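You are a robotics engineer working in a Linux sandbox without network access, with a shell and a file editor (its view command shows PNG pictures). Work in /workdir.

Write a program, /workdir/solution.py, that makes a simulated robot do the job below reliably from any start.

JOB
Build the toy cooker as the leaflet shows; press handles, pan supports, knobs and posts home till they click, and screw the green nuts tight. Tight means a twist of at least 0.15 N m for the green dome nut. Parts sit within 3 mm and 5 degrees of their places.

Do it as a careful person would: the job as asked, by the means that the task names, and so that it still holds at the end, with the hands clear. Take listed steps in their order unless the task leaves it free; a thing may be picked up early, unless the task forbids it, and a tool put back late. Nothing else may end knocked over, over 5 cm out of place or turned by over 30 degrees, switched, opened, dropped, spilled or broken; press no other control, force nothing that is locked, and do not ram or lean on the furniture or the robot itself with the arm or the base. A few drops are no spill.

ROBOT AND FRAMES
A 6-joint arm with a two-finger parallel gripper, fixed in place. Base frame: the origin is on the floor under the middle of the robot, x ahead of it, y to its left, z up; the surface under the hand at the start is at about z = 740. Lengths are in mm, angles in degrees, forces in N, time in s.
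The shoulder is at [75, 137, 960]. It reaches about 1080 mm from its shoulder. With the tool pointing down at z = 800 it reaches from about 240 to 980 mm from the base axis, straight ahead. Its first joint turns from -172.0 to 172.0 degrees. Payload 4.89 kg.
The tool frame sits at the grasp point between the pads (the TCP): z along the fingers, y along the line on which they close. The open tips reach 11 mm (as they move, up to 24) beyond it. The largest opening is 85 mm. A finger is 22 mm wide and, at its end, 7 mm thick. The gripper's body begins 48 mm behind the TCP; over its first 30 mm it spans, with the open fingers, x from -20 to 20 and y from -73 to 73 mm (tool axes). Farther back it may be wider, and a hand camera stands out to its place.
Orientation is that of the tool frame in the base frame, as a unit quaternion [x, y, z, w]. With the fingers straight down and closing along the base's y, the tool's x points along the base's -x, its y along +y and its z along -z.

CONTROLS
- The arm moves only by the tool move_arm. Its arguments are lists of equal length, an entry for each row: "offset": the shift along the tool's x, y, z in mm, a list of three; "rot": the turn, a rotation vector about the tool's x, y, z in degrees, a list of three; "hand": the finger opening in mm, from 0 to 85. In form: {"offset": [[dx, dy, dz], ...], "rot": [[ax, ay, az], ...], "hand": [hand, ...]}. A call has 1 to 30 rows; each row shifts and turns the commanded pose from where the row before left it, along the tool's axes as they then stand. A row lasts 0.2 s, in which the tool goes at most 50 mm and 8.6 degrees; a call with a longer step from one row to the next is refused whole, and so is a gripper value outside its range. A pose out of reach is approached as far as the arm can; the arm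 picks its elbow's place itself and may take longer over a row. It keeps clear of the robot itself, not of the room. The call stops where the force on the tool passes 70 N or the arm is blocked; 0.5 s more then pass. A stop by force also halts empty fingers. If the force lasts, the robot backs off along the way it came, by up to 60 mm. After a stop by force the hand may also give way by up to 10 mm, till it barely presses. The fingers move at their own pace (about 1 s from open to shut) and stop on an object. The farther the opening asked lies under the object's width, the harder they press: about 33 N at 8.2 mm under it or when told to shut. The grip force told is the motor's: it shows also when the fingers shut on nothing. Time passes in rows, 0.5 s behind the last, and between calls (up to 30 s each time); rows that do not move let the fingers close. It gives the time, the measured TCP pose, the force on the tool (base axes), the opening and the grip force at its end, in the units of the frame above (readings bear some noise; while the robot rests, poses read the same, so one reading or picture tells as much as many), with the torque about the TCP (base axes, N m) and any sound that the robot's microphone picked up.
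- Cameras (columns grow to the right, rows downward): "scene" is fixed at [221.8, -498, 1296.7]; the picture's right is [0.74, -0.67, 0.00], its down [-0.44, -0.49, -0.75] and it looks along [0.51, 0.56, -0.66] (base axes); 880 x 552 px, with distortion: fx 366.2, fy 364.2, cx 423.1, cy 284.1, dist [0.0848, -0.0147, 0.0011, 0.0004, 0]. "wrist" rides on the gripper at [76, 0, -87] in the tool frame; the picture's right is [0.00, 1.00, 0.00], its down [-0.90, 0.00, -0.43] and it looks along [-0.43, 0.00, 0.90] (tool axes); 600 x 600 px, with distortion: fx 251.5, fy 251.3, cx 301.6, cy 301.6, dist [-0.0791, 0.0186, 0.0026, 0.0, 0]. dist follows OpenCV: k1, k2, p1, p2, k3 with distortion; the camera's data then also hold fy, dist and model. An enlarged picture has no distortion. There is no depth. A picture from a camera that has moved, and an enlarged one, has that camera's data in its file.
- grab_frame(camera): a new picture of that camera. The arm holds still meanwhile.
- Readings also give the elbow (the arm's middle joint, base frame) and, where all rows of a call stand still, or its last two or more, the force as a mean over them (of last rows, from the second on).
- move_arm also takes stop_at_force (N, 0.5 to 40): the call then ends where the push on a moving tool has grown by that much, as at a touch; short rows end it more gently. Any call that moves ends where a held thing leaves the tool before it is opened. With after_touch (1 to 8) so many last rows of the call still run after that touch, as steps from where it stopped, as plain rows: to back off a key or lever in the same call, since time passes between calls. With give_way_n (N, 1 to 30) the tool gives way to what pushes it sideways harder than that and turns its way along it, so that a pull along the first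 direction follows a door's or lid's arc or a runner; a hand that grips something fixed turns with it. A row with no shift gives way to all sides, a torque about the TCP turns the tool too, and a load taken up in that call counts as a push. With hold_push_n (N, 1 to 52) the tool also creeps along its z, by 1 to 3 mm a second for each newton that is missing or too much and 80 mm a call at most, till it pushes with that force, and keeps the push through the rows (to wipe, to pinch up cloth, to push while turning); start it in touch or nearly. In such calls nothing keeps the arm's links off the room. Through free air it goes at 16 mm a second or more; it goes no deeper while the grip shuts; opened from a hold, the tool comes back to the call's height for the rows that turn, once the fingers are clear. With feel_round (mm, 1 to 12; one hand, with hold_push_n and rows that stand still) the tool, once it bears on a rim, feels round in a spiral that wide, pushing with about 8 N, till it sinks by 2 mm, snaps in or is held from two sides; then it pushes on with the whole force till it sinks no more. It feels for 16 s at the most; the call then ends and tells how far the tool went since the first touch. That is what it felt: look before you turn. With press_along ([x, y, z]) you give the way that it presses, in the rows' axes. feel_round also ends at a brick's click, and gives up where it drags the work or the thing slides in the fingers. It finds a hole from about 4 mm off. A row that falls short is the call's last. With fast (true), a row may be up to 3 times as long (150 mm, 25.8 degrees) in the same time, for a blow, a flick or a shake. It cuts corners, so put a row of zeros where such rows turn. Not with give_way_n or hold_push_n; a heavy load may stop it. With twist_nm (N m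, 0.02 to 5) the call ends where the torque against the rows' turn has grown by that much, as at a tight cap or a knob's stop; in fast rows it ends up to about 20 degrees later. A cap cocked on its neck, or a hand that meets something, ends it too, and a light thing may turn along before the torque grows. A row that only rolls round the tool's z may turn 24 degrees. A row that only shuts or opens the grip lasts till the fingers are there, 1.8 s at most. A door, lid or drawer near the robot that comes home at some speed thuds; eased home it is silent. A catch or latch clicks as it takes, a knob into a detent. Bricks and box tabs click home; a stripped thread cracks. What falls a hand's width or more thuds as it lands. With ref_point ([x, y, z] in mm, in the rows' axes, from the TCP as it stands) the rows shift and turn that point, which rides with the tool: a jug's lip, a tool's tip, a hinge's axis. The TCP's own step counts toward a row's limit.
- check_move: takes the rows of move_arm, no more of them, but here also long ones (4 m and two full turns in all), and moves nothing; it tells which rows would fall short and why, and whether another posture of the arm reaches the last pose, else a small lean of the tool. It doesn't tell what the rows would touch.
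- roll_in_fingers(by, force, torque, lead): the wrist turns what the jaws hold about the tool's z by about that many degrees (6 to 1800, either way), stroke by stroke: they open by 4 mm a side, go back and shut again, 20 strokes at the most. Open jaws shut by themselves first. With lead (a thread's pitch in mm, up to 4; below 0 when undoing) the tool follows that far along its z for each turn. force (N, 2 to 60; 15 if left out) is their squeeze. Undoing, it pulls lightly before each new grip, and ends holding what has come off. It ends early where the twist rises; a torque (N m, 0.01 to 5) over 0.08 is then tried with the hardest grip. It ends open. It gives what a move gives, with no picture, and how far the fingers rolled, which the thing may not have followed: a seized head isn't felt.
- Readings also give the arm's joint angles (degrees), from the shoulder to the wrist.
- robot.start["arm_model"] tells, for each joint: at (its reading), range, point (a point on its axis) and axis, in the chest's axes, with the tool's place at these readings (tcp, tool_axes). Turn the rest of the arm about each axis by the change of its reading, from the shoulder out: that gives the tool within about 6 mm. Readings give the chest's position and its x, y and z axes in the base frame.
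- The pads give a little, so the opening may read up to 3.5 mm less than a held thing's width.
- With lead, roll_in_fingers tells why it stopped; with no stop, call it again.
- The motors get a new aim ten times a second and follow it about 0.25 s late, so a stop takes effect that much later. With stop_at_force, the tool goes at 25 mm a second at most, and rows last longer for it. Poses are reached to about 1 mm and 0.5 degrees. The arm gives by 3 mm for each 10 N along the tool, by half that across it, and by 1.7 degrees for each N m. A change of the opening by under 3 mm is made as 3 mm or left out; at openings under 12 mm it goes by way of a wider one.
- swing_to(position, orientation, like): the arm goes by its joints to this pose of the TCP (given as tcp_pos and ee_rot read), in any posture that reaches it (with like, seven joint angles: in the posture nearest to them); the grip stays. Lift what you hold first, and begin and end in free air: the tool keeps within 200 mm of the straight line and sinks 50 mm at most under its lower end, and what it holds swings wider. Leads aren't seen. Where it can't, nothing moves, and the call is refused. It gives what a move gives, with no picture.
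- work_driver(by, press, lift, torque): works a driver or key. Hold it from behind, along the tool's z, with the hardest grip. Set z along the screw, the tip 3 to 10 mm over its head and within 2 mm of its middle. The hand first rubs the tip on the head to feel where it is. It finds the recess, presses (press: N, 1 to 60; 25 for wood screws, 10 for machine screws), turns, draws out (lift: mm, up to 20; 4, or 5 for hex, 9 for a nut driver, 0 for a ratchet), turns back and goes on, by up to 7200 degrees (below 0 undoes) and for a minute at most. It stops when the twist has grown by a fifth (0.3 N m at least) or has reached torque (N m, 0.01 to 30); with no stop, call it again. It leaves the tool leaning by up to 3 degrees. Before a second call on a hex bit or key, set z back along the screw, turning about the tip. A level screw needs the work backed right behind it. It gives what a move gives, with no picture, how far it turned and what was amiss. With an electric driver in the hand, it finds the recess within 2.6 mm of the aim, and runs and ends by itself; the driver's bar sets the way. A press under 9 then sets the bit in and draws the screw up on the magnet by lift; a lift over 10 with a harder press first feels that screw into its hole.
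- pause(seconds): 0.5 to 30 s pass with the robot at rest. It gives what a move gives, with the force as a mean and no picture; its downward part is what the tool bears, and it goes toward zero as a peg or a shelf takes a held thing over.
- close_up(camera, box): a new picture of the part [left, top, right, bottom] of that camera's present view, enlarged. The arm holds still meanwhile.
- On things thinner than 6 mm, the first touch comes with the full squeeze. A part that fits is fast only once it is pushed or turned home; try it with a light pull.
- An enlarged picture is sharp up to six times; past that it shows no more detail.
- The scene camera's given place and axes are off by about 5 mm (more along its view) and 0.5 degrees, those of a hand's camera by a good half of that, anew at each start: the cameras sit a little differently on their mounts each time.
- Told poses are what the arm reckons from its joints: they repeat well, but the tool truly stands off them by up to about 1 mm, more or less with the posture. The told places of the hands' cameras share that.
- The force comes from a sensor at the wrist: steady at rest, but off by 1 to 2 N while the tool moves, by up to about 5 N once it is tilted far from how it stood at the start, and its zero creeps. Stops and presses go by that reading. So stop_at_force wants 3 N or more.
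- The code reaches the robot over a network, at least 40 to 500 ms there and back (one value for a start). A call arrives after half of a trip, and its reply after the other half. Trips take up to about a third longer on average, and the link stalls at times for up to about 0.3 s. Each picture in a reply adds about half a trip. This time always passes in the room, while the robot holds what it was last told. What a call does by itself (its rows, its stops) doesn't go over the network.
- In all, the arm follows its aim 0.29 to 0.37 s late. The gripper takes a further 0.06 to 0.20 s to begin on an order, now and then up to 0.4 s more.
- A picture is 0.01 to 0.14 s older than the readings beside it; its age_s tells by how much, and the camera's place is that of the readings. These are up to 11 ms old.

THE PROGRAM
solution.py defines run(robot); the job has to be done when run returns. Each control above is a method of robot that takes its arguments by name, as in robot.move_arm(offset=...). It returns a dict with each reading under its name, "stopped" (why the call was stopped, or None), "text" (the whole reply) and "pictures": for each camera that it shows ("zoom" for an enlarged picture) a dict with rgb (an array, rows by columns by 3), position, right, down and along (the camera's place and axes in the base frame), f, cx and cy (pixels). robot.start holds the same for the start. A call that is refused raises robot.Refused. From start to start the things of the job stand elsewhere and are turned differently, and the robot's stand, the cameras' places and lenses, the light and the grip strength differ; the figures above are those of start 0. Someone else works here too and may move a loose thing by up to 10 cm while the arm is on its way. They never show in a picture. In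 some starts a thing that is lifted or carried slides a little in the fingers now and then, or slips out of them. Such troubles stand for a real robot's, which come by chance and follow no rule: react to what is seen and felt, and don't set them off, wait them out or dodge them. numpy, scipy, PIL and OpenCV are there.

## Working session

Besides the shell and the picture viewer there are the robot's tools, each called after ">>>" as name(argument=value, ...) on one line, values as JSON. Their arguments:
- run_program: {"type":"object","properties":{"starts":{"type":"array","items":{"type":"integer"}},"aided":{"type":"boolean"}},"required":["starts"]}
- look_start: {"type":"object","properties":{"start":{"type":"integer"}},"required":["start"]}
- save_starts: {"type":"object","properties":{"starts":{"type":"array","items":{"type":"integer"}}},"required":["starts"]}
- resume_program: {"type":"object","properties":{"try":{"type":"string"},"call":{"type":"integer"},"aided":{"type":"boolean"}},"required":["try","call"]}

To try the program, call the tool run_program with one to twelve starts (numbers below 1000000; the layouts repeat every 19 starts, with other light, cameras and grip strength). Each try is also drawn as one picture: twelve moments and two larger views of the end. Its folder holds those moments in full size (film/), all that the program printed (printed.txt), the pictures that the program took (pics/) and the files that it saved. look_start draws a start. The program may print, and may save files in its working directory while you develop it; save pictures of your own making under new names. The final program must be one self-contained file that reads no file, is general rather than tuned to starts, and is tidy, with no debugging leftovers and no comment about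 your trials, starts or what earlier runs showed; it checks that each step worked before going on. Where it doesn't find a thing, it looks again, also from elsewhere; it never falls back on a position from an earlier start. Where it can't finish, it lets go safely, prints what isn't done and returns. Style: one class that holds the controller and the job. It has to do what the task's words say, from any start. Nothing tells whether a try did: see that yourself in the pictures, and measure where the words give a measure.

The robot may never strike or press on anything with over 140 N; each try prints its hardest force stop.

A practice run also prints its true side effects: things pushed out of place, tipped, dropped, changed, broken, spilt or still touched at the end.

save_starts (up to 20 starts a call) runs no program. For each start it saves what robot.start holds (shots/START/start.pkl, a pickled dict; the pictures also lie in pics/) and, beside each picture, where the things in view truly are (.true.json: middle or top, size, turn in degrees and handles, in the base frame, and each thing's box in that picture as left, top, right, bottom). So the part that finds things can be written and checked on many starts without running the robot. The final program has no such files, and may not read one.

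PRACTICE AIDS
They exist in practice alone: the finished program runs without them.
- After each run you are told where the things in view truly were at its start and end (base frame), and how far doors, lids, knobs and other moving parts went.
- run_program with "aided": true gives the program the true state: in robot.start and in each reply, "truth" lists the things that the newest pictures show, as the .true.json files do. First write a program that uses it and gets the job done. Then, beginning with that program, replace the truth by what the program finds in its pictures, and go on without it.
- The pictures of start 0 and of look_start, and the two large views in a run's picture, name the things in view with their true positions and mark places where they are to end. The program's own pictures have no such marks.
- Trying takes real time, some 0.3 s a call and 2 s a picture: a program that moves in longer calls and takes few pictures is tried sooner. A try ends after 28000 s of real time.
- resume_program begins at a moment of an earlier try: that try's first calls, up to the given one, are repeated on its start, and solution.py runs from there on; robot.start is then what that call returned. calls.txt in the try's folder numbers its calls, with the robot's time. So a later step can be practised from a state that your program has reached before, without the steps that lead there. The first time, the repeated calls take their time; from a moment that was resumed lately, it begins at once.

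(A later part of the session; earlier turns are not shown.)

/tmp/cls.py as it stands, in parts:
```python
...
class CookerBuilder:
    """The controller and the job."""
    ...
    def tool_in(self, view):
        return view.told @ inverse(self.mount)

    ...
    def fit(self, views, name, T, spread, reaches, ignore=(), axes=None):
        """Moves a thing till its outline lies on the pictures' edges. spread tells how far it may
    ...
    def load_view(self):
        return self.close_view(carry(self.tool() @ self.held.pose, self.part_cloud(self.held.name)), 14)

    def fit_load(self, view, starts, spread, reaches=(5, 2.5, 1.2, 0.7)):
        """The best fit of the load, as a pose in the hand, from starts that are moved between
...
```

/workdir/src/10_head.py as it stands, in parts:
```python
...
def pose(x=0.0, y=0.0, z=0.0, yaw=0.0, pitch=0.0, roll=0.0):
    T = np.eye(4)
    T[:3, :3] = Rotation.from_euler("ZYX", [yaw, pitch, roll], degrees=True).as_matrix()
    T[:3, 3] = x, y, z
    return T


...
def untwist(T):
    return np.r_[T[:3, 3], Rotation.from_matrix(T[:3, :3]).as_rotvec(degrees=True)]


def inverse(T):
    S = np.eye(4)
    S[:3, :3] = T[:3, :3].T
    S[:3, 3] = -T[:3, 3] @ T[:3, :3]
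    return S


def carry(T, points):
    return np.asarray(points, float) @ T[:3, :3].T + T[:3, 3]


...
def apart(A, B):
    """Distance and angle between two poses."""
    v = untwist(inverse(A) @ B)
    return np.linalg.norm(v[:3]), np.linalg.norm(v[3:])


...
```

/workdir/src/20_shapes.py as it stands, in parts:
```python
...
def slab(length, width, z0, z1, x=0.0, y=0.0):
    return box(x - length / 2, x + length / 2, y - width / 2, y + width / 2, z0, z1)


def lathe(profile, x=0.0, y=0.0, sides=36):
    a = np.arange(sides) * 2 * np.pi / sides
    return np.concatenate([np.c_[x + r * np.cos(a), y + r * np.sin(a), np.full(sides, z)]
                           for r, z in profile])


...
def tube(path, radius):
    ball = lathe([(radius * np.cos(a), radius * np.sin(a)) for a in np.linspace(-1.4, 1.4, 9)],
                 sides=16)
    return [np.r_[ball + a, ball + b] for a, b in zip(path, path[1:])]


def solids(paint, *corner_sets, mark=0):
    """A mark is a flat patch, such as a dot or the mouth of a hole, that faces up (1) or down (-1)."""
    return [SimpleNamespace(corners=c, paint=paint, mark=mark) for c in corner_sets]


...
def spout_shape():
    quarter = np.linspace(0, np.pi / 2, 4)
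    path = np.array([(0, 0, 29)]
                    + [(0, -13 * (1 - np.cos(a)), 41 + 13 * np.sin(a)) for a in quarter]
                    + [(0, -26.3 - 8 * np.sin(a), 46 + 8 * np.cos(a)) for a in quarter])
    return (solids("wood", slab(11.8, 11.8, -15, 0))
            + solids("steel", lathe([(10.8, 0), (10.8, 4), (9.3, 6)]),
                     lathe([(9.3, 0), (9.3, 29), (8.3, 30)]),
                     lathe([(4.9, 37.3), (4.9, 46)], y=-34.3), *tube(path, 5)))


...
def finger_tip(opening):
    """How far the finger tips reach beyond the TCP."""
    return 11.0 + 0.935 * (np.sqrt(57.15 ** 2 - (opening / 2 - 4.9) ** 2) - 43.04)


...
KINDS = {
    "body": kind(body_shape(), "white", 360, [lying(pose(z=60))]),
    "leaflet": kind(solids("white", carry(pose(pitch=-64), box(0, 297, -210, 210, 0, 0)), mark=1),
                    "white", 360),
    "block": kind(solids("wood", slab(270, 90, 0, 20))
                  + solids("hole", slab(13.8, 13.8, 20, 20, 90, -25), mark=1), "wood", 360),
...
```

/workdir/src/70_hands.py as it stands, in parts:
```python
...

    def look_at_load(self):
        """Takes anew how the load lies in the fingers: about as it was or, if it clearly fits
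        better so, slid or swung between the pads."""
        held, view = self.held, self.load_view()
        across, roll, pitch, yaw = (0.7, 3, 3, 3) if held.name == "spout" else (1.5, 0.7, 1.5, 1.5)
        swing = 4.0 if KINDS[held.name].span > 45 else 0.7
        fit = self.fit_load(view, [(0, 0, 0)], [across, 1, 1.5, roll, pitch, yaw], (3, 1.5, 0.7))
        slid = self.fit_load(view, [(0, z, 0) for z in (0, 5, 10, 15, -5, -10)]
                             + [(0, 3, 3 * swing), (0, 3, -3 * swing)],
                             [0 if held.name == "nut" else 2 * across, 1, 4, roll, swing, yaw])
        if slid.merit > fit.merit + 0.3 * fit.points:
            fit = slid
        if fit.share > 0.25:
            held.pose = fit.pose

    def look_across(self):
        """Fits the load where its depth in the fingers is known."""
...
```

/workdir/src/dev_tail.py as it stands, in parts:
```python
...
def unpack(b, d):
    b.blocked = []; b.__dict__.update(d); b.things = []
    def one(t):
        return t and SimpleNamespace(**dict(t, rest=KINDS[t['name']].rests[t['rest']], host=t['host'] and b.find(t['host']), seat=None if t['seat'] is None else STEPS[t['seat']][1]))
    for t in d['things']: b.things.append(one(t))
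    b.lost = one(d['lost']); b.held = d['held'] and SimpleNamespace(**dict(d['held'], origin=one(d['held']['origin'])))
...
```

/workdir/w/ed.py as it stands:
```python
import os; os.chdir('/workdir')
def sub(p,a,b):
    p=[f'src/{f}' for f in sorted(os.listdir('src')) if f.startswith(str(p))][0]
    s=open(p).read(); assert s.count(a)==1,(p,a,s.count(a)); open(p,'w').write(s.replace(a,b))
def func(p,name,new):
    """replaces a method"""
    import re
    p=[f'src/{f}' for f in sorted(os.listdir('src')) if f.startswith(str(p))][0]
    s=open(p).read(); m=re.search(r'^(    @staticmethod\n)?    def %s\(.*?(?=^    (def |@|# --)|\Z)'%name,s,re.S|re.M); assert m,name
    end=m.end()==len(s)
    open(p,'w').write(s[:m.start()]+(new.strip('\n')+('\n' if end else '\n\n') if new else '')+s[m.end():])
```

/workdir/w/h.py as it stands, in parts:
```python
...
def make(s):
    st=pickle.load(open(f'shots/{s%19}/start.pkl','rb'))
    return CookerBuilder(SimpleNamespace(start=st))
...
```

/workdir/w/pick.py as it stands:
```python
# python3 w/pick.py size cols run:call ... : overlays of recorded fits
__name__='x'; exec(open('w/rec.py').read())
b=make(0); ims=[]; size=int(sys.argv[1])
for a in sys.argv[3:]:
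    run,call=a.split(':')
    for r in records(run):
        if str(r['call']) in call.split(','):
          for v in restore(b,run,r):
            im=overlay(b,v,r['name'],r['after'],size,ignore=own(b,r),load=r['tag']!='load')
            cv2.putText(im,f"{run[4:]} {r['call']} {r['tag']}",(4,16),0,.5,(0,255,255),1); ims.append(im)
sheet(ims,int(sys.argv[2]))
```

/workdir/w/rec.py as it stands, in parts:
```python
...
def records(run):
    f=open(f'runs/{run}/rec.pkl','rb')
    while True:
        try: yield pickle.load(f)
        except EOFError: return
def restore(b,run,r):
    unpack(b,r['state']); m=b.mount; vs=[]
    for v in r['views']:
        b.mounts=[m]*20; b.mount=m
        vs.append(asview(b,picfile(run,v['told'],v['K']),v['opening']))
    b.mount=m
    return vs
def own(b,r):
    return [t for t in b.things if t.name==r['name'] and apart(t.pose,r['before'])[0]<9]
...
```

View /workdir/w/a.png

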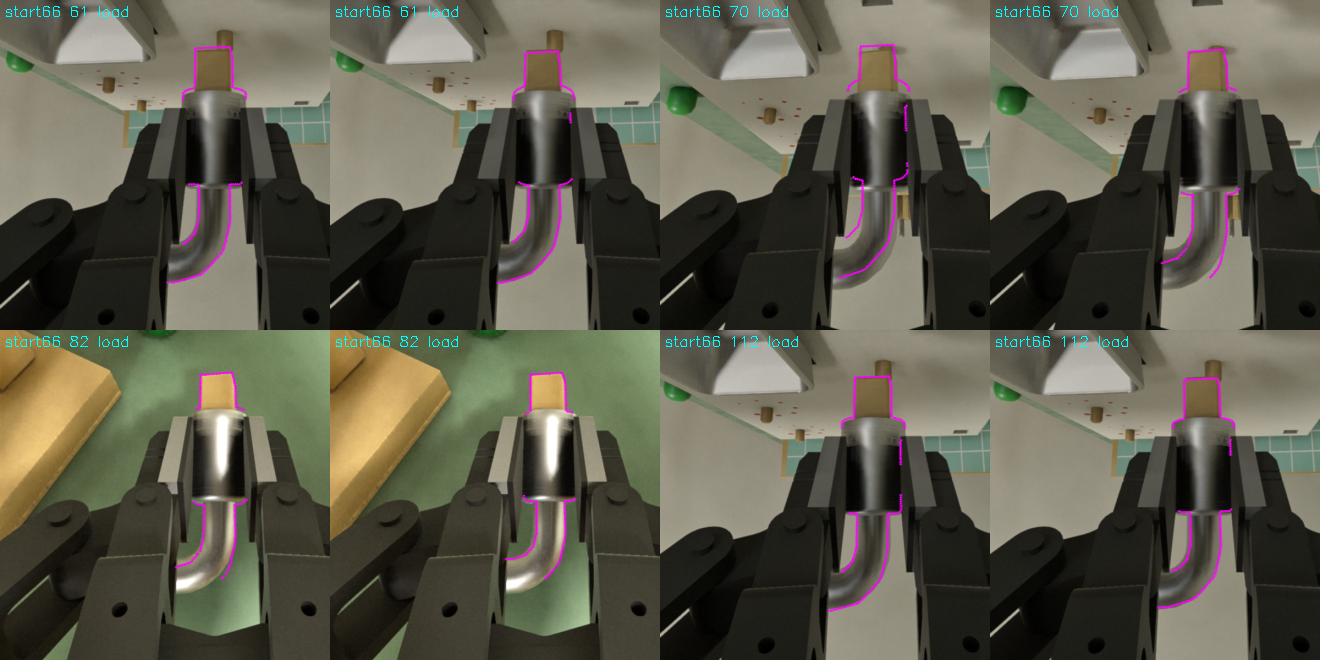

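```bash
cd /workdir && for r in runs/020_* runs/019_* ; do echo "## $r"; sed -n '/===== 1 spout/,/===== 2 /p' $r/log.txt | grep -E "grip spout|load spout|down|felt|pressed|SETBACK|laid" | sed -E 's/ F \[.*//; s/ off \[ *[-0-9. ]*\] width.*//; s/^\[[0-9]+ [0-9]+\] //; s/ +/ /g; s/stopped in.*//' | cut -c1-70 | tr '\n' '|'; echo; done
```

```text
## runs/020_start57
grip spout lean 58 skew 0.0|load spout [-0.1 1.5 -1.2 -0.1 -0.8 -0.7] 0.62 34 186|load spout [ 2.7 1.5 -2.7 -0.4 -0.8 0. ] 0.62 58 178|down off [-0.19 0.04 14.04 -0.16 0.36 0.15]|felt off [ 0.25 1.2 -1.35 0.17 1.04 0.22]|pressed off [ 0.15 1.21 -1.45 0.17 1.04 0.22]|
## runs/020_start61
grip spout lean 0 skew 0|load spout [ 0.4 -0.5 0.4 -3.1 3. -0.9] 0.53 99 307|load spout [ 0.5 -0.7 -0.7 -1.2 5.5 -1. ] 0.66 117 307|laid -2.4056881967107984 |grip spout lean 45 skew 0.0|load spout [-0.1 0. -1. -0.7 -1. 1.4] 0.25 43 161|load spout [-0.2 -0.5 -2.8 -1.9 1.1 1.8] 0.71 100 166|down off [ 0.48 0.03 16.22 -0.03 0.26 0.03]|felt off [-3.06 0.56 -1.09 0.75 1.78 -1.17]|pressed off [-3.04 0.59 -1.12 0.85 1.52 -1.21]|
## runs/020_start62
grip spout lean 45 skew 0.0|load spout [-0.1 0.1 -1.6 -1.1 -0.9 0.5] 0.72 121 171|load spout [ 0.2 0.1 -2.1 -1.1 1.4 1. ] 0.86 141 175|down off [-0.21 0.04 -0.57 0.11 0.27 -0.11]|pressed off [-0.19 -0.05 -0.62 0. -0.23 -0.1 ]|
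## runs/020_start63
grip spout lean 0 skew 0|load spout [-0.2 0.3 0. -1.5 4.3 -0.7] 0.55 123 275|load spout [ 0. 0.2 -0.6 -0.8 4.9 -0.8] 0.58 131 273|laid -2.173828663341965 |grip spout lean -36 skew 0.0|SETBACK the spout slipped out of the fingers|grip spout lean -36 skew 0.0|load spout [-0.3 0.5 -0.8 -0. 0.2 2.3] 0.7 126 252|load spout [-1.5 0.4 -3.4 -0.5 1.3 1.9] 0.88 197 247|down off [ 0.47 -0.07 12.51 -0.03 0.24 0.14]|pressed off [ 0.21 -0.05 -1.57 -0.26 -0.12 0.2 ]|
## runs/020_start65
grip spout lean -21 skew -12|load spout [-0. -0.2 -0.6 0.2 0.9 0.8] 0.29 -89 319|load spout [ 0.6 -0.3 0.9 -2. 13.1 -0.4] 0.88 256 298|laid -0.34746869672449066 |grip spout lean 45 skew 0.0|load spout [-0.1 -0.1 -1.7 -1.4 -1. 1.1] 0.6 64 174|load spout [ -1.8 0.3 0.9 -0. -11.7 1. ] 0.66 95 175|down off [ 0.16 0.1 14.31 -0.04 -0.07 0.02]|pressed off [-0. 0.44 -0.39 0.03 -0.68 -0.08]|
## runs/020_start66
grip spout lean 45 skew 0.0|load spout [-0. -0. -1. -0.4 -0.6 0.2] 0.44 78 172|load spout [ -1.9 -0.2 0.5 0.1 -11.5 0.7] 0.76 111 171|down off [-0.06 -0.02 13.23 -0.35 0.34 0.22]|felt off [-1.15 -1.49 10.03 0.15 -0.04 -0.29]|SETBACK the spout did not go into its seat|load spout [-0. -0.3 -0.9 -0.3 -0.8 0.2] 0.24 -47 177|load spout [ 6.3 -0.2 -6.8 0.1 -0. -1.6] 0.54 88 150|down off [-0.48 -0.36 16.4 -0.3 0.11 -0.29]|felt off [-3.17 -0.14 6.08 0.43 -1.47 -0.18]|SETBACK the spout did not go into its seat|load spout [-0.1 0.2 0.6 -0.3 -0.7 0.1] 0.59 65 133|load spout [ 1.9 0.3 5.5 -0.6 11.3 -0.2] 0.78 113 143|laid -0.43674746731221603 |grip spout lean 45 skew 0.0|load spout [-0. -0.5 -0.5 -1. -0.3 0.8] 0.52 32 188|load spout [-3.7 -0.1 0. 0.8 -0.5 1.2] 0.75 113 179|down off [-0.23 0.36 15.15 -0.01 -0.05 -0.04]|felt off [ 2.66 -0.7 -1.56 1.64 1.19 0.16]|pressed off [ 2.55 -0.52 -1.59 1.67 1.01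 0.08]|
## runs/020_start68
grip spout lean 0 skew 0|load spout [ 0.4 0.1 0.3 -0.5 -1.3 -0.2] 0.68 87 161|load spout [ 1. 0. -1.1 0.9 0.5 -0.3] 0.76 101 161|laid -1.6378894364312373 |grip spout lean -36 skew 0.0|load spout [ 0.6 -0.3 -1.9 -0.4 1.7 1.7] 0.68 127 249|load spout [ 0.2 -0.3 -2.3 -0.8 3. 0.6] 0.92 214 250|down off [-0.43 0.13 -0.44 -0.1 0.05 0.02]|pressed off [-0.46 0.21 -0.6 -0.08 -0.35 -0.06]|
## runs/020_start69
grip spout lean 0 skew 0|load spout [ 0. 0.4 0.9 -0.7 2.7 0.4] 0.68 155 277|load spout [-0.1 0.4 1.1 -0.8 2.5 0.5] 0.73 167 273|laid -2.543059126463845 None [-0.2, -0.4, 2.0]|grip spout lean -36 skew 0.0|load spout [ 0.9 -0. -2.8 -0.2 1.2 1.8] 0.87 191 241|load spout [ 1.8 0.6 -1.3 -0.2 0.7 2.6] 0.88 188 240|down off [-0.11 0.12 13.01 -0.03 -0.14 0.22]|pressed off [-0.11 0.16 -1.32 0.26 -0.39 -0.34]|
## runs/020_start70
grip spout lean 0 skew 0|load spout [ 0.4 0. 0.3 0.1 -1.5 0.4] 0.7 80 166|load spout [ 1.2 0.1 -1.1 0.7 -0.6 0.3] 0.75 93 163|laid -1.4165865934571684 |grip spout lean -45 skew 0.0|load spout [ 0.8 0. -2.5 -0. 0.3 1.8] 0.85 181 221|load spout [ 1.5 0.2 -0.8 0.9 -0.3 2.1] 0.89 180 222|down off [ 0.12 -0.03 13.47 0.14 0.17 0.04]|felt off [-1.05 -1.61 -2.07 -0.79 -0.79 -0.89]|pressed off [-1.01 -1.54 -2.05 -0.67 -0.88 -0.83]|
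## runs/020_start71
grip spout lean -12 skew 0|load spout [ 0.2 -0.1 -0.5 -0.1 -1.3 0.6] 0.88 134 168|load spout [ 0.5 -0.1 -0.9 0. -1.1 0.5] 0.88 136 168|laid -0.9564086685927577 |grip spout lean -36 skew 0.0|load spout [ 0.5 -0.5 -1.7 -0.5 1.9 2.4] 0.76 158 248|load spout [ 2.4 -0.2 2. 0.9 0.3 4. ] 0.8 185 245|down off [-0.45 -0.5 13.63 -0.19 -0.18 0. ]|felt off [-1. -0.92 -1.49 1.5 1.1 1.61]|pressed off [-0.97 -0.87 -1.5 1.41 0.82 1.57]|
## runs/020_start73
grip spout lean 28 skew 12|load spout [ 0.2 -0.7 0.2 0.7 0.6 1.2] 0.02 -65 183|load spout [ 4.7 0.3 10.9 0.4 -5.9 0.5] 0.65 70 196|laid -4.147890838732337 None [-1.2, 0.8, -2.0]|grip spout lean 45 skew 0.0|load spout [-0.2 -0.3 -2.7 -1.7 -1.2 0.8] 0.66 104 176|load spout [-0.2 -0.2 -3.1 -1.7 1.1 1.2] 0.77 127 175|down off [ 0.06 0.4 14.62 0.05 -0.2 0.19]|pressed off [-0.22 0.19 -0.68 0.17 -0.84 0.3 ]|
## runs/020_start75
grip spout lean -12 skew -12|load spout [-0.1 0.6 -0.2 1.2 -1.9 -2. ] 0.88 146 184|load spout [ 1.2 0.8 -1.7 1.5 -1. -2. ] 0.87 149 181|laid -1.0857559468632871 |grip spout lean -36 skew 0.0|load spout [ 0.3 -0.1 -2.2 -1.2 2.5 1.4] 0.79 161 249|load spout [-5.5 -0.6 -4.3 -1. -5.6 0.3] 0.78 189 273|down off [-0.26 0.01 -0.99 0.3 -0. 0. ]|pressed off [-0.26 0.05 -1.03 0.25 -0.47 -0.11]|
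## runs/019_start39
grip spout lean 0 skew 0|load spout [ 1.6 -0.1 0.4 0.5 -1.4 0.3] 0.72 91 169|load spout [-0.3 -0. 4.2 -2.2 -5.5 0.1] 0.73 100 172|laid -1.5066087687317804 |grip spout lean 45 skew 0.0|load spout [-0.4 -0.5 -1.1 -0.5 -0.1 0.2] 0.81 137 203|load spout [-0.3 -0.5 -1.2 -0.6 0.4 -0.1] 0.83 144 202|down off [ 0.18 -0.04 14.92 -0.02 0.42 -0. ]|pressed off [-0.34 -0.3 -0.59 -0.08 -0.15 -0. ]|
## runs/019_start40
grip spout lean 45 skew 0.0|load spout [-0.6 0.3 -0.7 0.4 0.3 1. ] 0.76 132 194|load spout [-0.6 0.3 -0.9 0.4 1.3 1.1] 0.76 131 195|down off [-0.33 0.16 13.37 0.09 0.19 0.31]|pressed off [-0.26 0.75 -0.9 0.08 -0.17 0.31]|
## runs/019_start41
grip spout lean 0 skew 0|load spout [ 0.5 0.5 -0. 1. -1.3 -0.5] 0.74 87 171|load spout [ 1.2 0.4 -1.3 0.7 -0.8 -0.2] 0.78 99 169|laid -1.1369793276861628 |grip spout lean 45 skew 0.0|load spout [-0.5 0. -0.8 -1. -0.5 1.1] 0.56 66 198|load spout [-1.5 0.6 -0.8 0.1 1.6 1. ] 0.67 112 208|down off [-0.02 0.16 13.53 0.18 0.2 0.14]|pressed off [ 0.22 0.48 -1.21 0.25 -0.27 0.1 ]|
## runs/019_start42
grip spout lean 0 skew 0|load spout [ 0.7 -0.2 0. -2.5 3.7 -0.9] 0.56 129 309|load spout [ 1. -0.3 -0.8 -1.1 4.9 -0.8] 0.61 137 309|laid -1.9129352760910479 |grip spout lean 45 skew 0.0|load spout [-0.6 0.3 -1.2 -0.3 -0.8 1.1] 0.64 62 184|load spout [-1.6 0.3 -1.2 -0.3 1.3 0.9] 0.66 95 187|down off [ 0.47 0.24 14.65 0.03 -0.18 -0.03]|felt off [-0.27 0.17 -1.32 0.24 -0.87 -2.33]|pressed off [-0.17 0.33 -1.32 -0.11 -0.86 -1.95]|
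## runs/019_start43
grip spout lean 45 skew 0.0|load spout [ 0.1 0.4 -0.8 -1.1 -0.8 1.2] 0.77 95 185|load spout [ 0.5 0.3 -1.2 -1. 0.5 1.2] 0.81 117 183|down off [ 0.09 0.08 13.65 -0.28 0.08 -0.02]|pressed off [ 0.14 -0.18 -0.48 -0.17 -0.46 0.09]|
## runs/019_start45
grip spout lean 0 skew 0|load spout [ 0.5 0.5 0.5 -0.7 2.5 0.6] 0.64 124 310|load spout [ 0.2 0.5 1. -1.5 2. 0.4] 0.65 128 312|laid -2.343387963025748 |grip spout lean 52 skew 0.0|load spout [-0.8 -0.1 -2. -1.4 -1.4 0.9] 0.62 77 181|load spout [ 0.8 0.3 -0.3 -0.6 -11.2 0.4] 0.7 112 174|down off [ 0.05 0.1 -0.34 -0.06 0.18 0.17]|pressed off [-0.04 0.07 -0.46 -0. -0.1 0.13]|
## runs/019_start46
grip spout lean -34 skew -28|load spout [ 0.8 -0.8 1.5 0.9 -1.3 -0.8] 0.61 112 320|load spout [ 5.4 -0.6 -0.3 -0.9 1.7 -6.5] 0.69 168 326|laid -2.317765504573458 |grip spout lean 45 skew 0.0|load spout [-0.2 -0. -1.3 -1.3 -0.9 1.6] 0.54 46 184|load spout [-0. -0.1 -1.7 -1.1 0.7 1.2] 0.6 73 181|down off [-0.23 0.16 14.22 0.18 0.14 -0.08]|pressed off [-0.08 0.3 0.16 0.01 -0.64 0.09]|
## runs/019_start48
grip spout lean 0 skew 0|load spout [ 0.9 0.2 0.3 -1.4 1.8 -0.5] 0.65 125 313|load spout [ 1.2 0. -0.4 -1.7 2.8 -1. ] 0.71 143 315|laid -1.6987136131477882 |grip spout lean 45 skew 0.0|load spout [-0.6 0.3 -0.7 0.2 0.2 1.3] 0.63 80 196|load spout [-1.5 0.6 -0.6 0.9 1.7 1.4] 0.74 134 206|down off [ 0.21 0.16 15.16 0.09 -0.16 -0.06]|felt off [-4.28 -1.87 10.52 -0.15 -0.32 4.05]|SETBACK the spout did not go into its seat|load spout [-0. -0.2 -0.6 -0.1 -0.1 -0.5] 0.46 -2 200|load spout [ 0.7 0. -5.9 0.2 -0.1 -0.5] 0.65 96 182|down off [-0.14 0.11 16.02 0.04 -0.11 -0.05]|felt off [ 1.87 -2.22 14.58 1.16 -0.59 2.73]|SETBACK the spout did not go into its seat|load spout [-1.3 -0.2 0.4 0.3 -0.4 2.1] 0.59 59 179|load spout [ 0.6 -0.4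 2.7 0.7 -11.5 1.7] 0.71 88 174|laid -0.041273557242902825 |grip spout lean 45 skew 0.0|load spout [-0.5 0.1 -1.5 -1.8 -0.9 1.2] 0.61 79 189|load spout [-1.6 0.7 -1.5 -0.5 1.4 0.9] 0.73 130 204|down off [-0.27 -0. 14.01 0.27 0.25 -0. ]|pressed off [ 0.21 0.45 -1.59 0.1 -0.29 0. ]|
## runs/019_start51
grip spout lean 0 skew 0|load spout [-0.1 0.3 0.1 1.6 -0.7 0.1] 0.7 87 167|load spout [-0.1 0.2 0.2 1.5 -0.8 0.1] 0.72 97 169|laid -0.9291498942949374 |grip spout lean -45 skew 0.0|load spout [ 0.8 -0.1 -0.9 0. -0.6 1.9] 0.76 162 212|load spout [-0.8 -0.4 -6.1 -1.6 2. 1. ] 0.91 199 219|down off [-0.58 -0.21 17.11 -0.15 0.04 0.04]|felt off [-0.97 -1.01 2.09 0.96 -1.25 0.13]|pressed off [-1.04 -1.1 2.11 0.82 -1.65 0.05]|
## runs/019_start54
SETBACK no way to take the spout to its seat|SETBACK no way to take the spout to its seat|SETBACK no way to take the spout to its seat|SETBACK no way to take the spout to its seat|SETBACK no way to take the spout to its seat|SETBACK no way to take the spout to its seat|SETBACK no way to take the spout to its seat|SETBACK no way to take the spout to its seat|
## runs/019_start55
grip spout lean 45 skew 0.0|load spout [ 0.2 0.3 -0.3 -0.1 -0.3 1.5] 0.59 73 189|load spout [ 0.2 0.6 2.2 0.7 -12.1 0.2] 0.57 78 198|down off [-0.33 0.49 -0.85 -0.03 -0.09 0.3 ]|pressed off [-0.44 0.58 -0.89 -0. -0.27 0.23]|
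## runs/019_start56
grip spout lean -28 skew -28|load spout [ 0.1 0.5 0.4 0.5 -1. -4.5] 0.72 71 153|load spout [-1. 0.4 1. -0.3 -1.5 -4.6] 0.69 71 157|laid -0.6743496083297487 |grip spout lean 45 skew 0.0|load spout [-0.3 0.1 -0.7 -0. -0.1 1.6] 0.67 92 198|load spout [-1.6 0.6 -0.5 1.2 1. 1.3] 0.72 129 211|down off [ 0.07 -0.09 14.71 -0.18 -0.05 -0.05]|pressed off [-0.15 0.07 -0.27 0.02 -0.42 -0.13]|
```

```bash
cd /workdir && cat w/rec.py | head -60; python3 w/pick.py 660 2 020_start62:$(grep -m1 "load spout" runs/020_start62/log.txt | sed -E 's/^\[([0-9]+).*/\1/')
```

```text
# python3 w/rec.py RUNS tags names|calls [cols size] : overlays of the recorded fits
exec(open('w/h.py').read())
def records(run):
    f=open(f'runs/{run}/rec.pkl','rb')
    while True:
        try: yield pickle.load(f)
        except EOFError: return
def restore(b,run,r):
    unpack(b,r['state']); m=b.mount; vs=[]
    for v in r['views']:
        b.mounts=[m]*20; b.mount=m
        vs.append(asview(b,picfile(run,v['told'],v['K']),v['opening']))
    b.mount=m
    return vs
def own(b,r):
    return [t for t in b.things if t.name==r['name'] and apart(t.pose,r['before'])[0]<9]
if __name__=='__main__':
    b=make(0); ims=[]; size=int(sys.argv[5]) if len(sys.argv)>5 else 400
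    for run in sys.argv[1].split(','):
      for r in records(run):
        if (sys.argv[2]=='all' or r['tag'] in sys.argv[2].split(',')) and (sys.argv[3]=='all' or r['name'].split()[-1] in sys.argv[3].split(',') or str(r['call']) in sys.argv[3].split(',')):
          for v in restore(b,run,r):
            im=overlay(b,v,r['name'],r['after'],size,ignore=own(b,r),load=r['tag']!='load')
            cv2.putText(im,f"{run[4:]} {r['call']} {r['tag']}",(4,16),0,.5,(0,255,255),1); ims.append(im)
    print(len(ims)); cols=int(sys.argv[4]) if len(sys.argv)>4 else 4
    sheet(ims[:cols*(1500//size)],cols)
```

View /workdir/w/a.png

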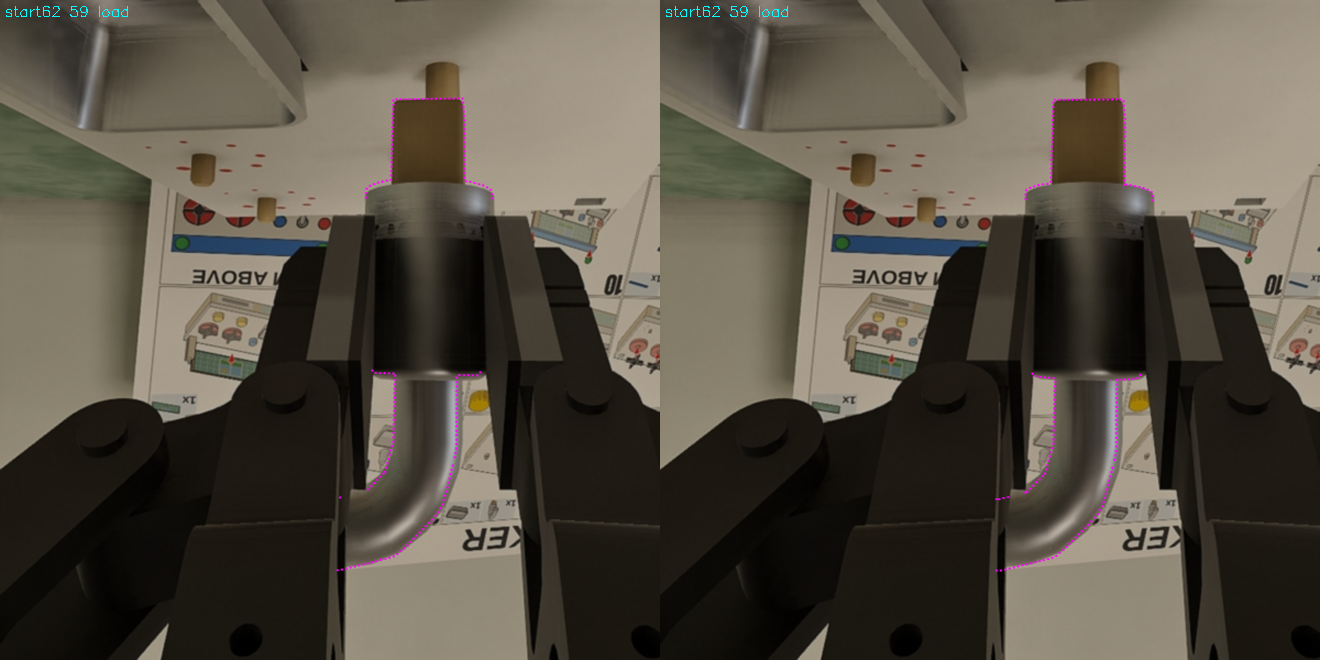

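```bash
cd /workdir && cat > w/t_model.py <<'EOF'
__name__='x'; exec(open('w/rec.py').read())
import glob, copy
b=make(0); data=[]
for run in sorted(glob.glob('runs/020_*')+glob.glob('runs/019_*')):
    run=os.path.basename(run); last=None
    for r in records(run):
        if r['name']=='spout' and r['call']!=last and r['tag'] in('look','load','built'):
            last=r['call']; data.append((run,r,restore(b,run,r),b.mount.copy()))
print(len(data))
P=dict(pw=11.8,pl=15,fr=10.8,f0=0.0,fh=4,f1=6,br=9.3,bh=29,bt=30,btr=8.3,z1=41,R=13,reach=34.3,r2=8,tr=5,nz=37.3,nr=4.9)
def shape(p):
    p=SimpleNamespace(**p); q=np.linspace(0,np.pi/2,4); top=p.z1+p.R
    path=np.array([(0,0,29)]+[(0,-p.R*(1-np.cos(a)),p.z1+p.R*np.sin(a)) for a in q]+[(0,-p.reach+p.r2-p.r2*np.sin(a),top-p.r2+p.r2*np.cos(a)) for a in q])
    return (solids("wood", slab(p.pw,p.pw,-p.pl,0))+solids("steel", lathe([(p.fr-p.f0,0),(p.fr,p.f0),(p.fr,p.fh),(p.br,p.f1)]),
        lathe([(p.br,1),(p.br,p.bh),(p.btr,p.bt)]), lathe([(p.nr,p.nz),(p.nr,top-p.r2)],y=-p.reach), *tube(path,p.tr)))
def score(p,show=False):
    KINDS['spout'].shape=shape(p); tot=0; out=[]
    for run,r,vs,m in data:
        unpack(b,r['state']); b.mount=m
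        if r['tag']=='look': f=b.fit(vs,'spout',r['after'],[4,4,0.3,2,1,5],(1.5,0.7,),own(b,r))
        elif r['tag']=='built': f=b.fit(vs,'spout',r['after'],[.7,.7,.7,1,1,2],(1.5,0.7,),own(b,r))
        else:
            tool=b.tool_in(vs[0]); lean=np.degrees(np.arctan2(-tool[2,0],-tool[2,2])); pads=tool@pose(z=finger_tip(b.held.hold.width)-6,pitch=lean)
            f=b.fit(vs,'spout',r['before'],[0.7,1,3,3,1.5,3],(3,1.5,0.7),axes=pads)
            if show: out.append((run[4:],r['call'],round(lean),untwist(inverse(pads)@f.pose@inverse(r['before'])@pads).round(1).tolist(),round(f.share,2)))
        tot+=f.worth/max(f.points,1)
    if show:
        for o in out: print(*o)
    return tot/len(data)
import time; t=time.time(); best=score(P); print(best,time.time()-t,flush=True)
steps=dict(pw=.2,pl=.4,fr=.2,f0=.5,fh=1.5,f1=1.5,br=.2,bh=.5,bt=.5,btr=.6,z1=.5,R=.6,reach=.5,r2=1,tr=.2,nz=.6,nr=.25)
for rnd in range(2):
    for k,s in steps.items():
        for d in (s,-s):
            moved=False
            while True:
                Q=dict(P); Q[k]=round(P[k]+d,2)
                if k=='R': Q['z1']=round(P['z1']-d,2)
                if Q[k]<0: break
                v=score(Q)
                if v>best+0.0007: best,P,moved=v,Q,True
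                else: break
            if moved: break
        print(k,P[k],round(best,4),flush=True)
print(P); score(P,True)
EOF
nohup python3 w/t_model.py > w/t_model.out 2>&1 &
sleep 60; cat w/t_model.out
```

```text
Traceback (most recent call last):
  File "/workdir/w/t_model.py", line 5, in <module>
    run=os.path.basename(run); last=None
        ^^
NameError: name 'os' is not defined. Did you forget to import 'os'?
```

```bash
cd /workdir && sed -i 's/^import glob, copy/import glob, copy, os/' w/t_model.py && (nohup python3 w/t_model.py > w/t_model.out 2>&1 &) ; sleep 75; cat w/t_model.out; cat w/h.py; sed -n 1,45p src/40_vision.py
```

```text
117
0.4364230244877264 5.758365631103516
pw 11.6 0.4465
pl 15.4 0.4489
fr 10.8 0.4489
f0 0.5 0.4517
import sys,glob,json,pickle,time
from PIL import Image
for f in ('10_head','20_shapes'): exec(compile(open(f'src/{f}.py').read(),f,'exec'))
_src=''.join(open(f).read() for f in sorted(glob.glob('src/[3-8]0_*.py'))); open('/tmp/cls.py','w').write(_src); exec(compile(_src,'/tmp/cls.py','exec'))
_t=open('src/dev_tail.py').read(); exec(_t[_t.index('def pack'):_t.index('def checkpoint')])
np.set_printoptions(precision=2, suppress=True, linewidth=170)
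def loadpic(f):
    j=json.load(open(f[:-3]+'json')); j['rgb']=np.array(Image.open(f).convert('RGB')); return j
def make(s):
    st=pickle.load(open(f'shots/{s%19}/start.pkl','rb'))
    return CookerBuilder(SimpleNamespace(start=st))
def asview(b,f,w=85.2):
    j=loadpic(f); T=b.told_camera(j)@inverse(b.mount)
    b.now=dict(tcp_pos=T[:3,3],ee_rot=Rotation.from_matrix(T[:3,:3]).as_quat(),grip_width=w)
    return b.view_of(j)
CookerBuilder.debug=lambda s,*a: print(*a)
CookerBuilder.record=lambda s,*a: None
NM={'toy cooker body':'body','toy sink':'sink','toy spout':'spout','toy hob ring':'ring','tiled back panel':'panel','blue top rail':'rail','red tap handle':'red handle','blue tap handle':'blue handle','toy pan support':'support','toy cooker knob':'knob','grooved post':'post','green dome nut':'nut'}
def draw(b,v,things=None):
    im=np.clip(v.rgb,0,255).astype(np.uint8).copy()
    for t in (things or b.things):
        for s in KINDS[t.name].shape:
            c=carry(t.pose,s.corners)
            if (carry(inverse(b.camera(v)),c)[:,2]<5).any(): continue
            h=cv2.convexHull(np.round(b.project(v,c)*8).astype(np.int32)); cv2.polylines(im,[h],True,(255,0,255),1,cv2.LINE_AA,3)
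    return im
def old_state(b,d):
    """loads a state of the first source version"""
    b.__dict__.update({k:v for k,v in d.items() if k not in('things','held')}); b.things=[]; b.held=None
    for t in d['things']:
        x=b.thing(t.name,t.pose); b.things.append(x)
        if getattr(t,'built',False):
            x.host=b.find('body'); x.seat=min((s for n,s in STEPS if n==t.name),key=lambda s:apart(x.host.pose@s,t.pose)[0])
    for x in b.things:
        if x.name in('post','panel') and x.seat is None: x.host=b.find('block')
def sheet(ims,cols,out='w/a.png'):
    while len(ims)%cols: ims.append(ims[0]*0)
    Image.fromarray(np.vstack([np.hstack(ims[i:i+cols]) for i in range(0,len(ims),cols)])).save(out)
IDX={}
def picfile(run,told,K):
    if run not in IDX: IDX[run]=[(f[:-4]+'png',json.load(open(f))) for f in glob.glob(f'runs/{run}/pics/*.json') if 'scene' not in f]
    return min(IDX[run],key=lambda x:np.abs(np.array(x[1]['position'])-told[:3,3]).sum()+abs(x[1]['f']-K[0,0]))[0]
def overlay(b,v,name,T,size=400,col=(255,0,255),ignore=(),load=True):
    im=np.clip(v.rgb*(150/np.percentile(v.rgb,90)),0,255).astype(np.uint8); k=size/600; im=cv2.resize(im,(size,size),interpolation=cv2.INTER_AREA if k<1 else cv2.INTER_CUBIC)
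    P,uv,n,c=b.outline(v,KINDS[name].shape,T,b.cover(v,load=load),ignore)
    for p in uv: cv2.circle(im,tuple(np.round(((p+.5)*k-.5)*8).astype(int)),4,col,-1,cv2.LINE_AA,3)
    return im

    # --------------------------------------------------------------------------------- pictures

    @staticmethod
    def told_camera(picture):
        T = pose(*picture["position"])
        axes = np.array([picture["right"], picture["down"], picture["along"]]).T
        T[:3, :3] = Rotation.from_matrix(axes).as_matrix()
        return T

    def view_of(self, picture):
        """A hand camera picture without distortion, with its colours against the table's."""
        rgb = np.asarray(picture["rgb"], np.float32)
        K = np.array([[picture["f"], 0, picture["cx"]],
                      [0, picture.get("fy", picture["f"]), picture["cy"]], [0, 0, 1]])
        if np.any(picture.get("dist", 0)):
            rgb = cv2.undistort(rgb, K, np.asarray(picture["dist"], float))
        rgb = cv2.GaussianBlur(rgb, (0, 0), 0.7)
        log = np.log(rgb + 12)
        tint = np.dstack([log[..., 0] - log[..., 1], log[..., 2] - log[..., 1], log.mean(2)])
        view = SimpleNamespace(rgb=rgb, tint=tint - self.table_colour, K=K, told=self.told_camera(picture),
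                               opening=self.now["grip_width"], load=self.held)
        self.mounts.append(inverse(self.tool()) @ view.told)
        first = self.mounts[0]
        self.mount = first @ twist(np.mean([untwist(inverse(first) @ M) for M in self.mounts], 0))
        return view

    def wide_view(self):
        return self.view_of(self.robot.grab_frame(camera="wrist")["pictures"]["wrist"])

    def close_view(self, points, margin):
        """An enlarged picture that holds these points and so many mm round them."""
        lens = self.lens
        local = carry(inverse(self.tool() @ self.mount @ self.mount_error), points)
        local[:, 2] = np.maximum(local[:, 2], 20)
        ray = np.clip(local[:, :2] / local[:, 2:], -1.4, 1.4)
        r2 = (ray ** 2).sum(1, keepdims=True)
        uv = ray * (1 + lens["dist"][0] * r2 + lens["dist"][1] * r2 ** 2) * lens["f"]
        uv += lens["cx"], lens["cy"]
        pad, size = margin * lens["f"] / local[:, 2:], lens["rgb"].shape[0]
        low, high = np.clip((uv - pad).min(0), 0, size), np.clip((uv + pad).max(0), 0, size)
        side = int(np.clip((high - low).max(), size / 6, size))
        if side > 0.85 * size:
            return self.wide_view()
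        left, top = np.clip((low + high - side) / 2, 0, size - side).astype(int).tolist()
```

```bash
cd /workdir && sleep 420; cat w/t_model.out
```

```text
117
0.4364230244877264 5.758365631103516
pw 11.6 0.4465
pl 15.4 0.4489
fr 10.8 0.4489
f0 0.5 0.4517
fh 2.5 0.4533
f1 9.0 0.4558
br 9.3 0.4558
bh 29 0.4558
bt 30 0.4558
btr 8.3 0.4558
z1 40.0 0.4772
R 13.6 0.4902
reach 34.3 0.4902
r2 8 0.4902
tr 5.2 0.5121
nz 36.7 0.5204
nr 5.15 0.5275
pw 11.4 0.533
pl 15.0 0.5366
fr 10.8 0.5366
f0 0.5 0.5366
fh 2.5 0.5366
f1 9.0 0.5366
br 9.3 0.5366
bh 29 0.5366
bt 30 0.5366
btr 8.3 0.5366
z1 39.4 0.5366
R 13.0 0.5427
reach 34.3 0.5427
r2 8 0.5427
tr 5.2 0.5427
nz 36.7 0.5427
nr 4.9 0.5436
{'pw': 11.4, 'pl': 15.0, 'fr': 10.8, 'f0': 0.5, 'fh': 2.5, 'f1': 9.0, 'br': 9.3, 'bh': 29, 'bt': 30, 'btr': 8.3, 'z1': 40.0, 'R': 13.0, 'reach': 34.3, 'r2': 8, 'tr': 5.2, 'nz': 36.7, 'nr': 4.9}
start39 56 0 [0.1, -0.1, 0.6, -2.0, -0.2, 0.5] 0.52
start39 70 49 [0.0, -0.5, -1.3, 0.3, 0.3, 1.7] 0.81
start40 56 49 [0.1, -0.1, -1.2, -0.2, 0.3, 0.3] 0.89
start41 64 0 [0.6, 0.4, -0.4, -0.3, -1.3, -0.3] 0.8
start41 78 49 [-0.0, 0.1, -1.1, -0.7, 0.3, -0.1] 0.88
start42 56 0 [0.3, -0.1, 1.4, -1.3, 0.6, -0.9] 0.5
start42 71 49 [0.0, -0.1, -1.7, -1.2, 0.3, 0.7] 0.88
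start43 61 49 [0.1, 0.5, -1.3, -0.4, 0.3, 0.3] 0.86
start45 64 0 [0.4, 0.5, 1.4, -0.3, -0.0, 0.4] 0.54
start45 81 42 [-0.1, -0.1, -2.5, -1.1, 0.0, -0.3] 0.83
start46 75 34 [0.3, 0.2, 1.5, 2.9, -0.6, -1.4] 0.55
start46 90 49 [0.1, 0.1, -1.7, -0.8, 0.2, 0.8] 0.88
start48 57 0 [0.6, 0.2, 0.9, -0.6, 0.3, -0.4] 0.57
start48 72 49 [0.0, 0.1, -0.9, 0.1, 0.2, 0.2] 0.88
start48 81 51 [-0.0, -0.4, -1.2, 0.3, 0.1, 0.1] 0.52
start48 90 -44 [-0.6, -0.3, 0.5, 1.0, -0.2, 1.1] 0.55
start48 119 49 [-0.0, 0.2, -1.8, -1.5, 0.2, 0.2] 0.86
start51 60 0 [0.2, 0.2, -0.4, 0.2, -0.8, 0.2] 0.74
start51 75 -50 [0.5, 0.0, -3.3, 0.1, 0.7, 1.7] 0.9
start55 64 49 [0.1, 0.4, -0.5, 0.3, 0.2, 0.4] 0.85
start56 59 28 [0.2, 0.8, 0.4, 0.5, -0.9, -5.5] 0.95
start56 74 49 [-0.0, 0.1, -0.9, 0.3, 0.2, 0.4] 0.88
start57 60 36 [-0.1, 1.3, -1.2, 0.6, -0.2, -0.1] 0.65
start61 56 0 [0.3, -0.4, 1.5, -0.1, -0.1, -0.3] 0.55
start61 71 49 [0.1, -0.4, -2.8, -1.5, 0.2, 0.7] 0.84
start62 59 49 [0.1, 0.3, -2.2, -0.5, 0.3, 0.0] 0.87
start63 57 0 [0.1, 0.6, 0.7, -1.6, 1.4, -0.4] 0.61
start63 105 -58 [-0.7, 0.7, -2.4, 0.7, -0.2, 2.3] 0.79
start65 71 21 [-0.0, 0.3, -0.0, 0.2, -0.0, 0.2] 0.27
start65 86 49 [0.0, 0.0, -2.1, -1.0, 0.2, 0.2] 0.85
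start66 61 49 [-0.0, -0.2, -1.8, -0.2, -0.1, 1.3] 0.81
start66 70 38 [0.1, 0.2, -1.3, 0.2, -0.0, -0.1] 0.34
start66 82 -56 [0.0, 0.1, 0.8, -1.2, -0.1, 0.4] 0.64
start66 112 49 [0.0, -0.2, -0.6, 0.4, -0.1, 1.4] 0.78
start68 62 0 [0.3, -0.1, -0.5, -1.7, -0.7, 0.0] 0.33
start68 77 -58 [0.4, -0.2, -2.4, -0.3, 1.4, 1.5] 0.94
start69 56 0 [0.6, 0.5, 1.2, -0.9, 0.4, 0.4] 0.69
start69 70 -58 [0.6, -0.0, -3.6, 0.0, 0.9, 1.8] 0.89
start70 95 0 [0.4, 0.2, -0.4, -0.8, -1.1, 0.1] 0.67
start70 110 -49 [0.5, -0.0, -3.6, -0.5, 0.6, 1.6] 0.87
start71 58 12 [0.4, -0.1, -0.6, -0.5, -1.2, 0.4] 0.85
start71 73 -58 [0.4, -0.4, -2.8, -0.3, 1.2, 2.1] 0.89
start73 61 -28 [0.0, -0.6, 0.6, 0.7, 0.0, 1.8] 0.13
start73 75 49 [-0.0, -0.0, -3.1, -1.1, 0.2, 0.4] 0.82
start75 64 12 [0.3, 0.7, -0.6, 1.0, -1.8, -2.3] 0.86
start75 80 -58 [0.3, 0.1, -2.5, -1.1, 1.1, 1.6] 0.93
```

```bash
cd /workdir && python3 - <<'EOF'
exec(open('/workdir/w/ed.py').read())
sub(20,'''                    + [(0, -13 * (1 - np.cos(a)), 41 + 13 * np.sin(a)) for a in quarter]
                    + [(0, -26.3 - 8 * np.sin(a), 46 + 8 * np.cos(a)) for a in quarter])
    return (solids("wood", slab(11.8, 11.8, -15, 0))
            + solids("steel", lathe([(10.8, 0), (10.8, 4), (9.3, 6)]),
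                     lathe([(9.3, 0), (9.3, 29), (8.3, 30)]),
                     lathe([(4.9, 37.3), (4.9, 46)], y=-34.3), *tube(path, 5)))''',
'''                    + [(0, -13 * (1 - np.cos(a)), 40 + 13 * np.sin(a)) for a in quarter]
                    + [(0, -26.3 - 8 * np.sin(a), 45 + 8 * np.cos(a)) for a in quarter])
    return (solids("wood", slab(11.5, 11.5, -15, 0))
            + solids("steel", lathe([(10.3, 0), (10.8, 0.5), (10.8, 3), (9.3, 8)]),
                     lathe([(9.3, 1), (9.3, 29), (8.3, 30)]),
                     lathe([(4.9, 36.7), (4.9, 45)], y=-34.3), *tube(path, 5.2)))''')
func(70,'look_at_load','''
    def look_at_load(self):
        """Takes anew how the load lies in the fingers: about as it was or, if it clearly fits
        better so, slid or swung between the pads."""
        held, view = self.held, self.load_view()
        across, up, roll, pitch, yaw = (0.7, 3, 3, 3, 3) if held.name == "spout" else (1.5, 1.5, 0.7, 1.5, 1.5)
        swing = 4.0 if KINDS[held.name].span > 45 else 0.7
        fit = self.fit_load(view, [(0, 0, 0)], [across, 1, up, roll, pitch, yaw], (3, 1.5, 0.7))
        for starts in ([(0, 0, 0)], [(0, z, 0) for z in (5, 10, 15, 20, 25, -5, -10, -15)],
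                       [(0, 3, 3 * swing), (0, 3, -3 * swing)]):
            other = self.fit_load(view, starts, [0 if held.name == "nut" else 2 * across, 1, 4, roll, swing, yaw])
            if other.merit > fit.merit + 0.3 * fit.points:
                fit = other
        if fit.share > 0.25:
            held.pose = fit.pose
''')
EOF
cat > w/t_load.py <<'EOF'
# replays look_at_load on recorded views; prints where the result differs from the run's
__name__='x'; exec(open('w/rec.py').read())
import glob, os
b=make(0); log=[]
CookerBuilder.debug=lambda s,*a: log.append(a)
for run in sorted(sum((glob.glob('runs/'+p) for p in sys.argv[1].split(',')),[])):
    run=os.path.basename(run); rs=[r for r in records(run) if r['tag']=='load']
    for i,r in enumerate(rs[:-1]):
        if rs[i+1]['call']!=r['call'] or (i and rs[i-1]['call']==r['call']): continue
        if len(sys.argv)>2 and r['name'] not in sys.argv[2].split(','): continue
        v=restore(b,run,r)[0]; b.load_view=lambda: v; p0=b.held.pose.copy(); log.clear()
        b.look_at_load(); tool=b.tool_in(v); new=tool@b.held.pose
        d=(b.held.pose-p0)[:3,3]; mid=KINDS[r['name']].middle
        d=carry(b.held.pose,mid)-carry(p0,mid)
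        if np.linalg.norm(d)>3.2 or apart(p0,b.held.pose)[1]>4 or max(l[3] for l in log)<0.45:
            print(run,r['call'],r['name'],d.round(1),round(apart(p0,b.held.pose)[1]),[(l[2][[0,2,4]].round().astype(int).tolist(),l[3],l[4]) for l in log],log[0][5],flush=True)
EOF
time python3 w/t_load.py '020_*' | cut -c1-230
```

```text
020_start62 308 post [-0.5  0.1 22.2] 1 [([0, 0, 0], 0.25, 18), ([0, 1, 0], 0.22, 22), ([-1, 22, 0], 0.78, 111), ([-2, 4, 6], 0.37, 22)] 152
020_start62 318 post [-2.7  1.   8.6] 2 [([0, 0, 0], 0.03, -54), ([0, 1, 1], 0.07, -40), ([-2, 8, -2], 0.39, 29), ([1, 3, -7], 0.41, 0)] 174
020_start65 37 sink [ 0.4 -0.   0.5] 0 [([0, 0, 0], 0.34, 118), ([0, 1, 0], 0.33, 114), ([0, 0, 0], 0.32, 113), ([0, 1, 0], 0.33, 100)] 332
020_start65 71 spout [ 0.5  0.1 -2.4] 12 [([0, 0, 0], 0.26, -116), ([0, 1, 12], 0.63, 161), ([1, 1, 12], 0.72, 190), ([0, 2, 12], 0.67, 166)] 318
020_start66 70 spout [-2.4 -0.1 -3.8] 2 [([0, -1, 0], 0.35, -6), ([0, -4, 1], 0.58, 88), ([3, -5, 1], 0.61, 82), ([-2, 1, -11], 0.09, -17)] 166
020_start69 70 spout [ 3.5  0.  -2.1] 2 [([0, -4, 2], 0.94, 213), ([1, -4, 2], 0.93, 212), ([5, 1, 3], 0.79, 151), ([0, 1, 8], 0.73, 122)] 233
020_start69 314 post [-0.7  0.  14.2] 1 [([0, 0, 0], 0.12, -16), ([1, 1, 2], 0.07, -49), ([0, 14, -1], 0.79, 94), ([3, 7, -11], 0.4, -13)] 140
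020_start70 110 spout [ 2.9  0.1 -2.4] 2 [([0, -4, 1], 0.89, 188), ([1, -3, 1], 0.89, 186), ([0, -5, 2], 0.87, 188), ([2, 0, -1], 0.81, 162)] 214
020_start73 61 spout [-0.5 -0.7  5.4] 4 [([0, 0, 1], 0.05, -67), ([1, 4, 4], 0.53, 40), ([4, 7, -4], 0.64, 64), ([3, 6, -10], 0.29, 22)] 183
real	2m28.892s
user	2m27.366s
sys	0m0.814s
```

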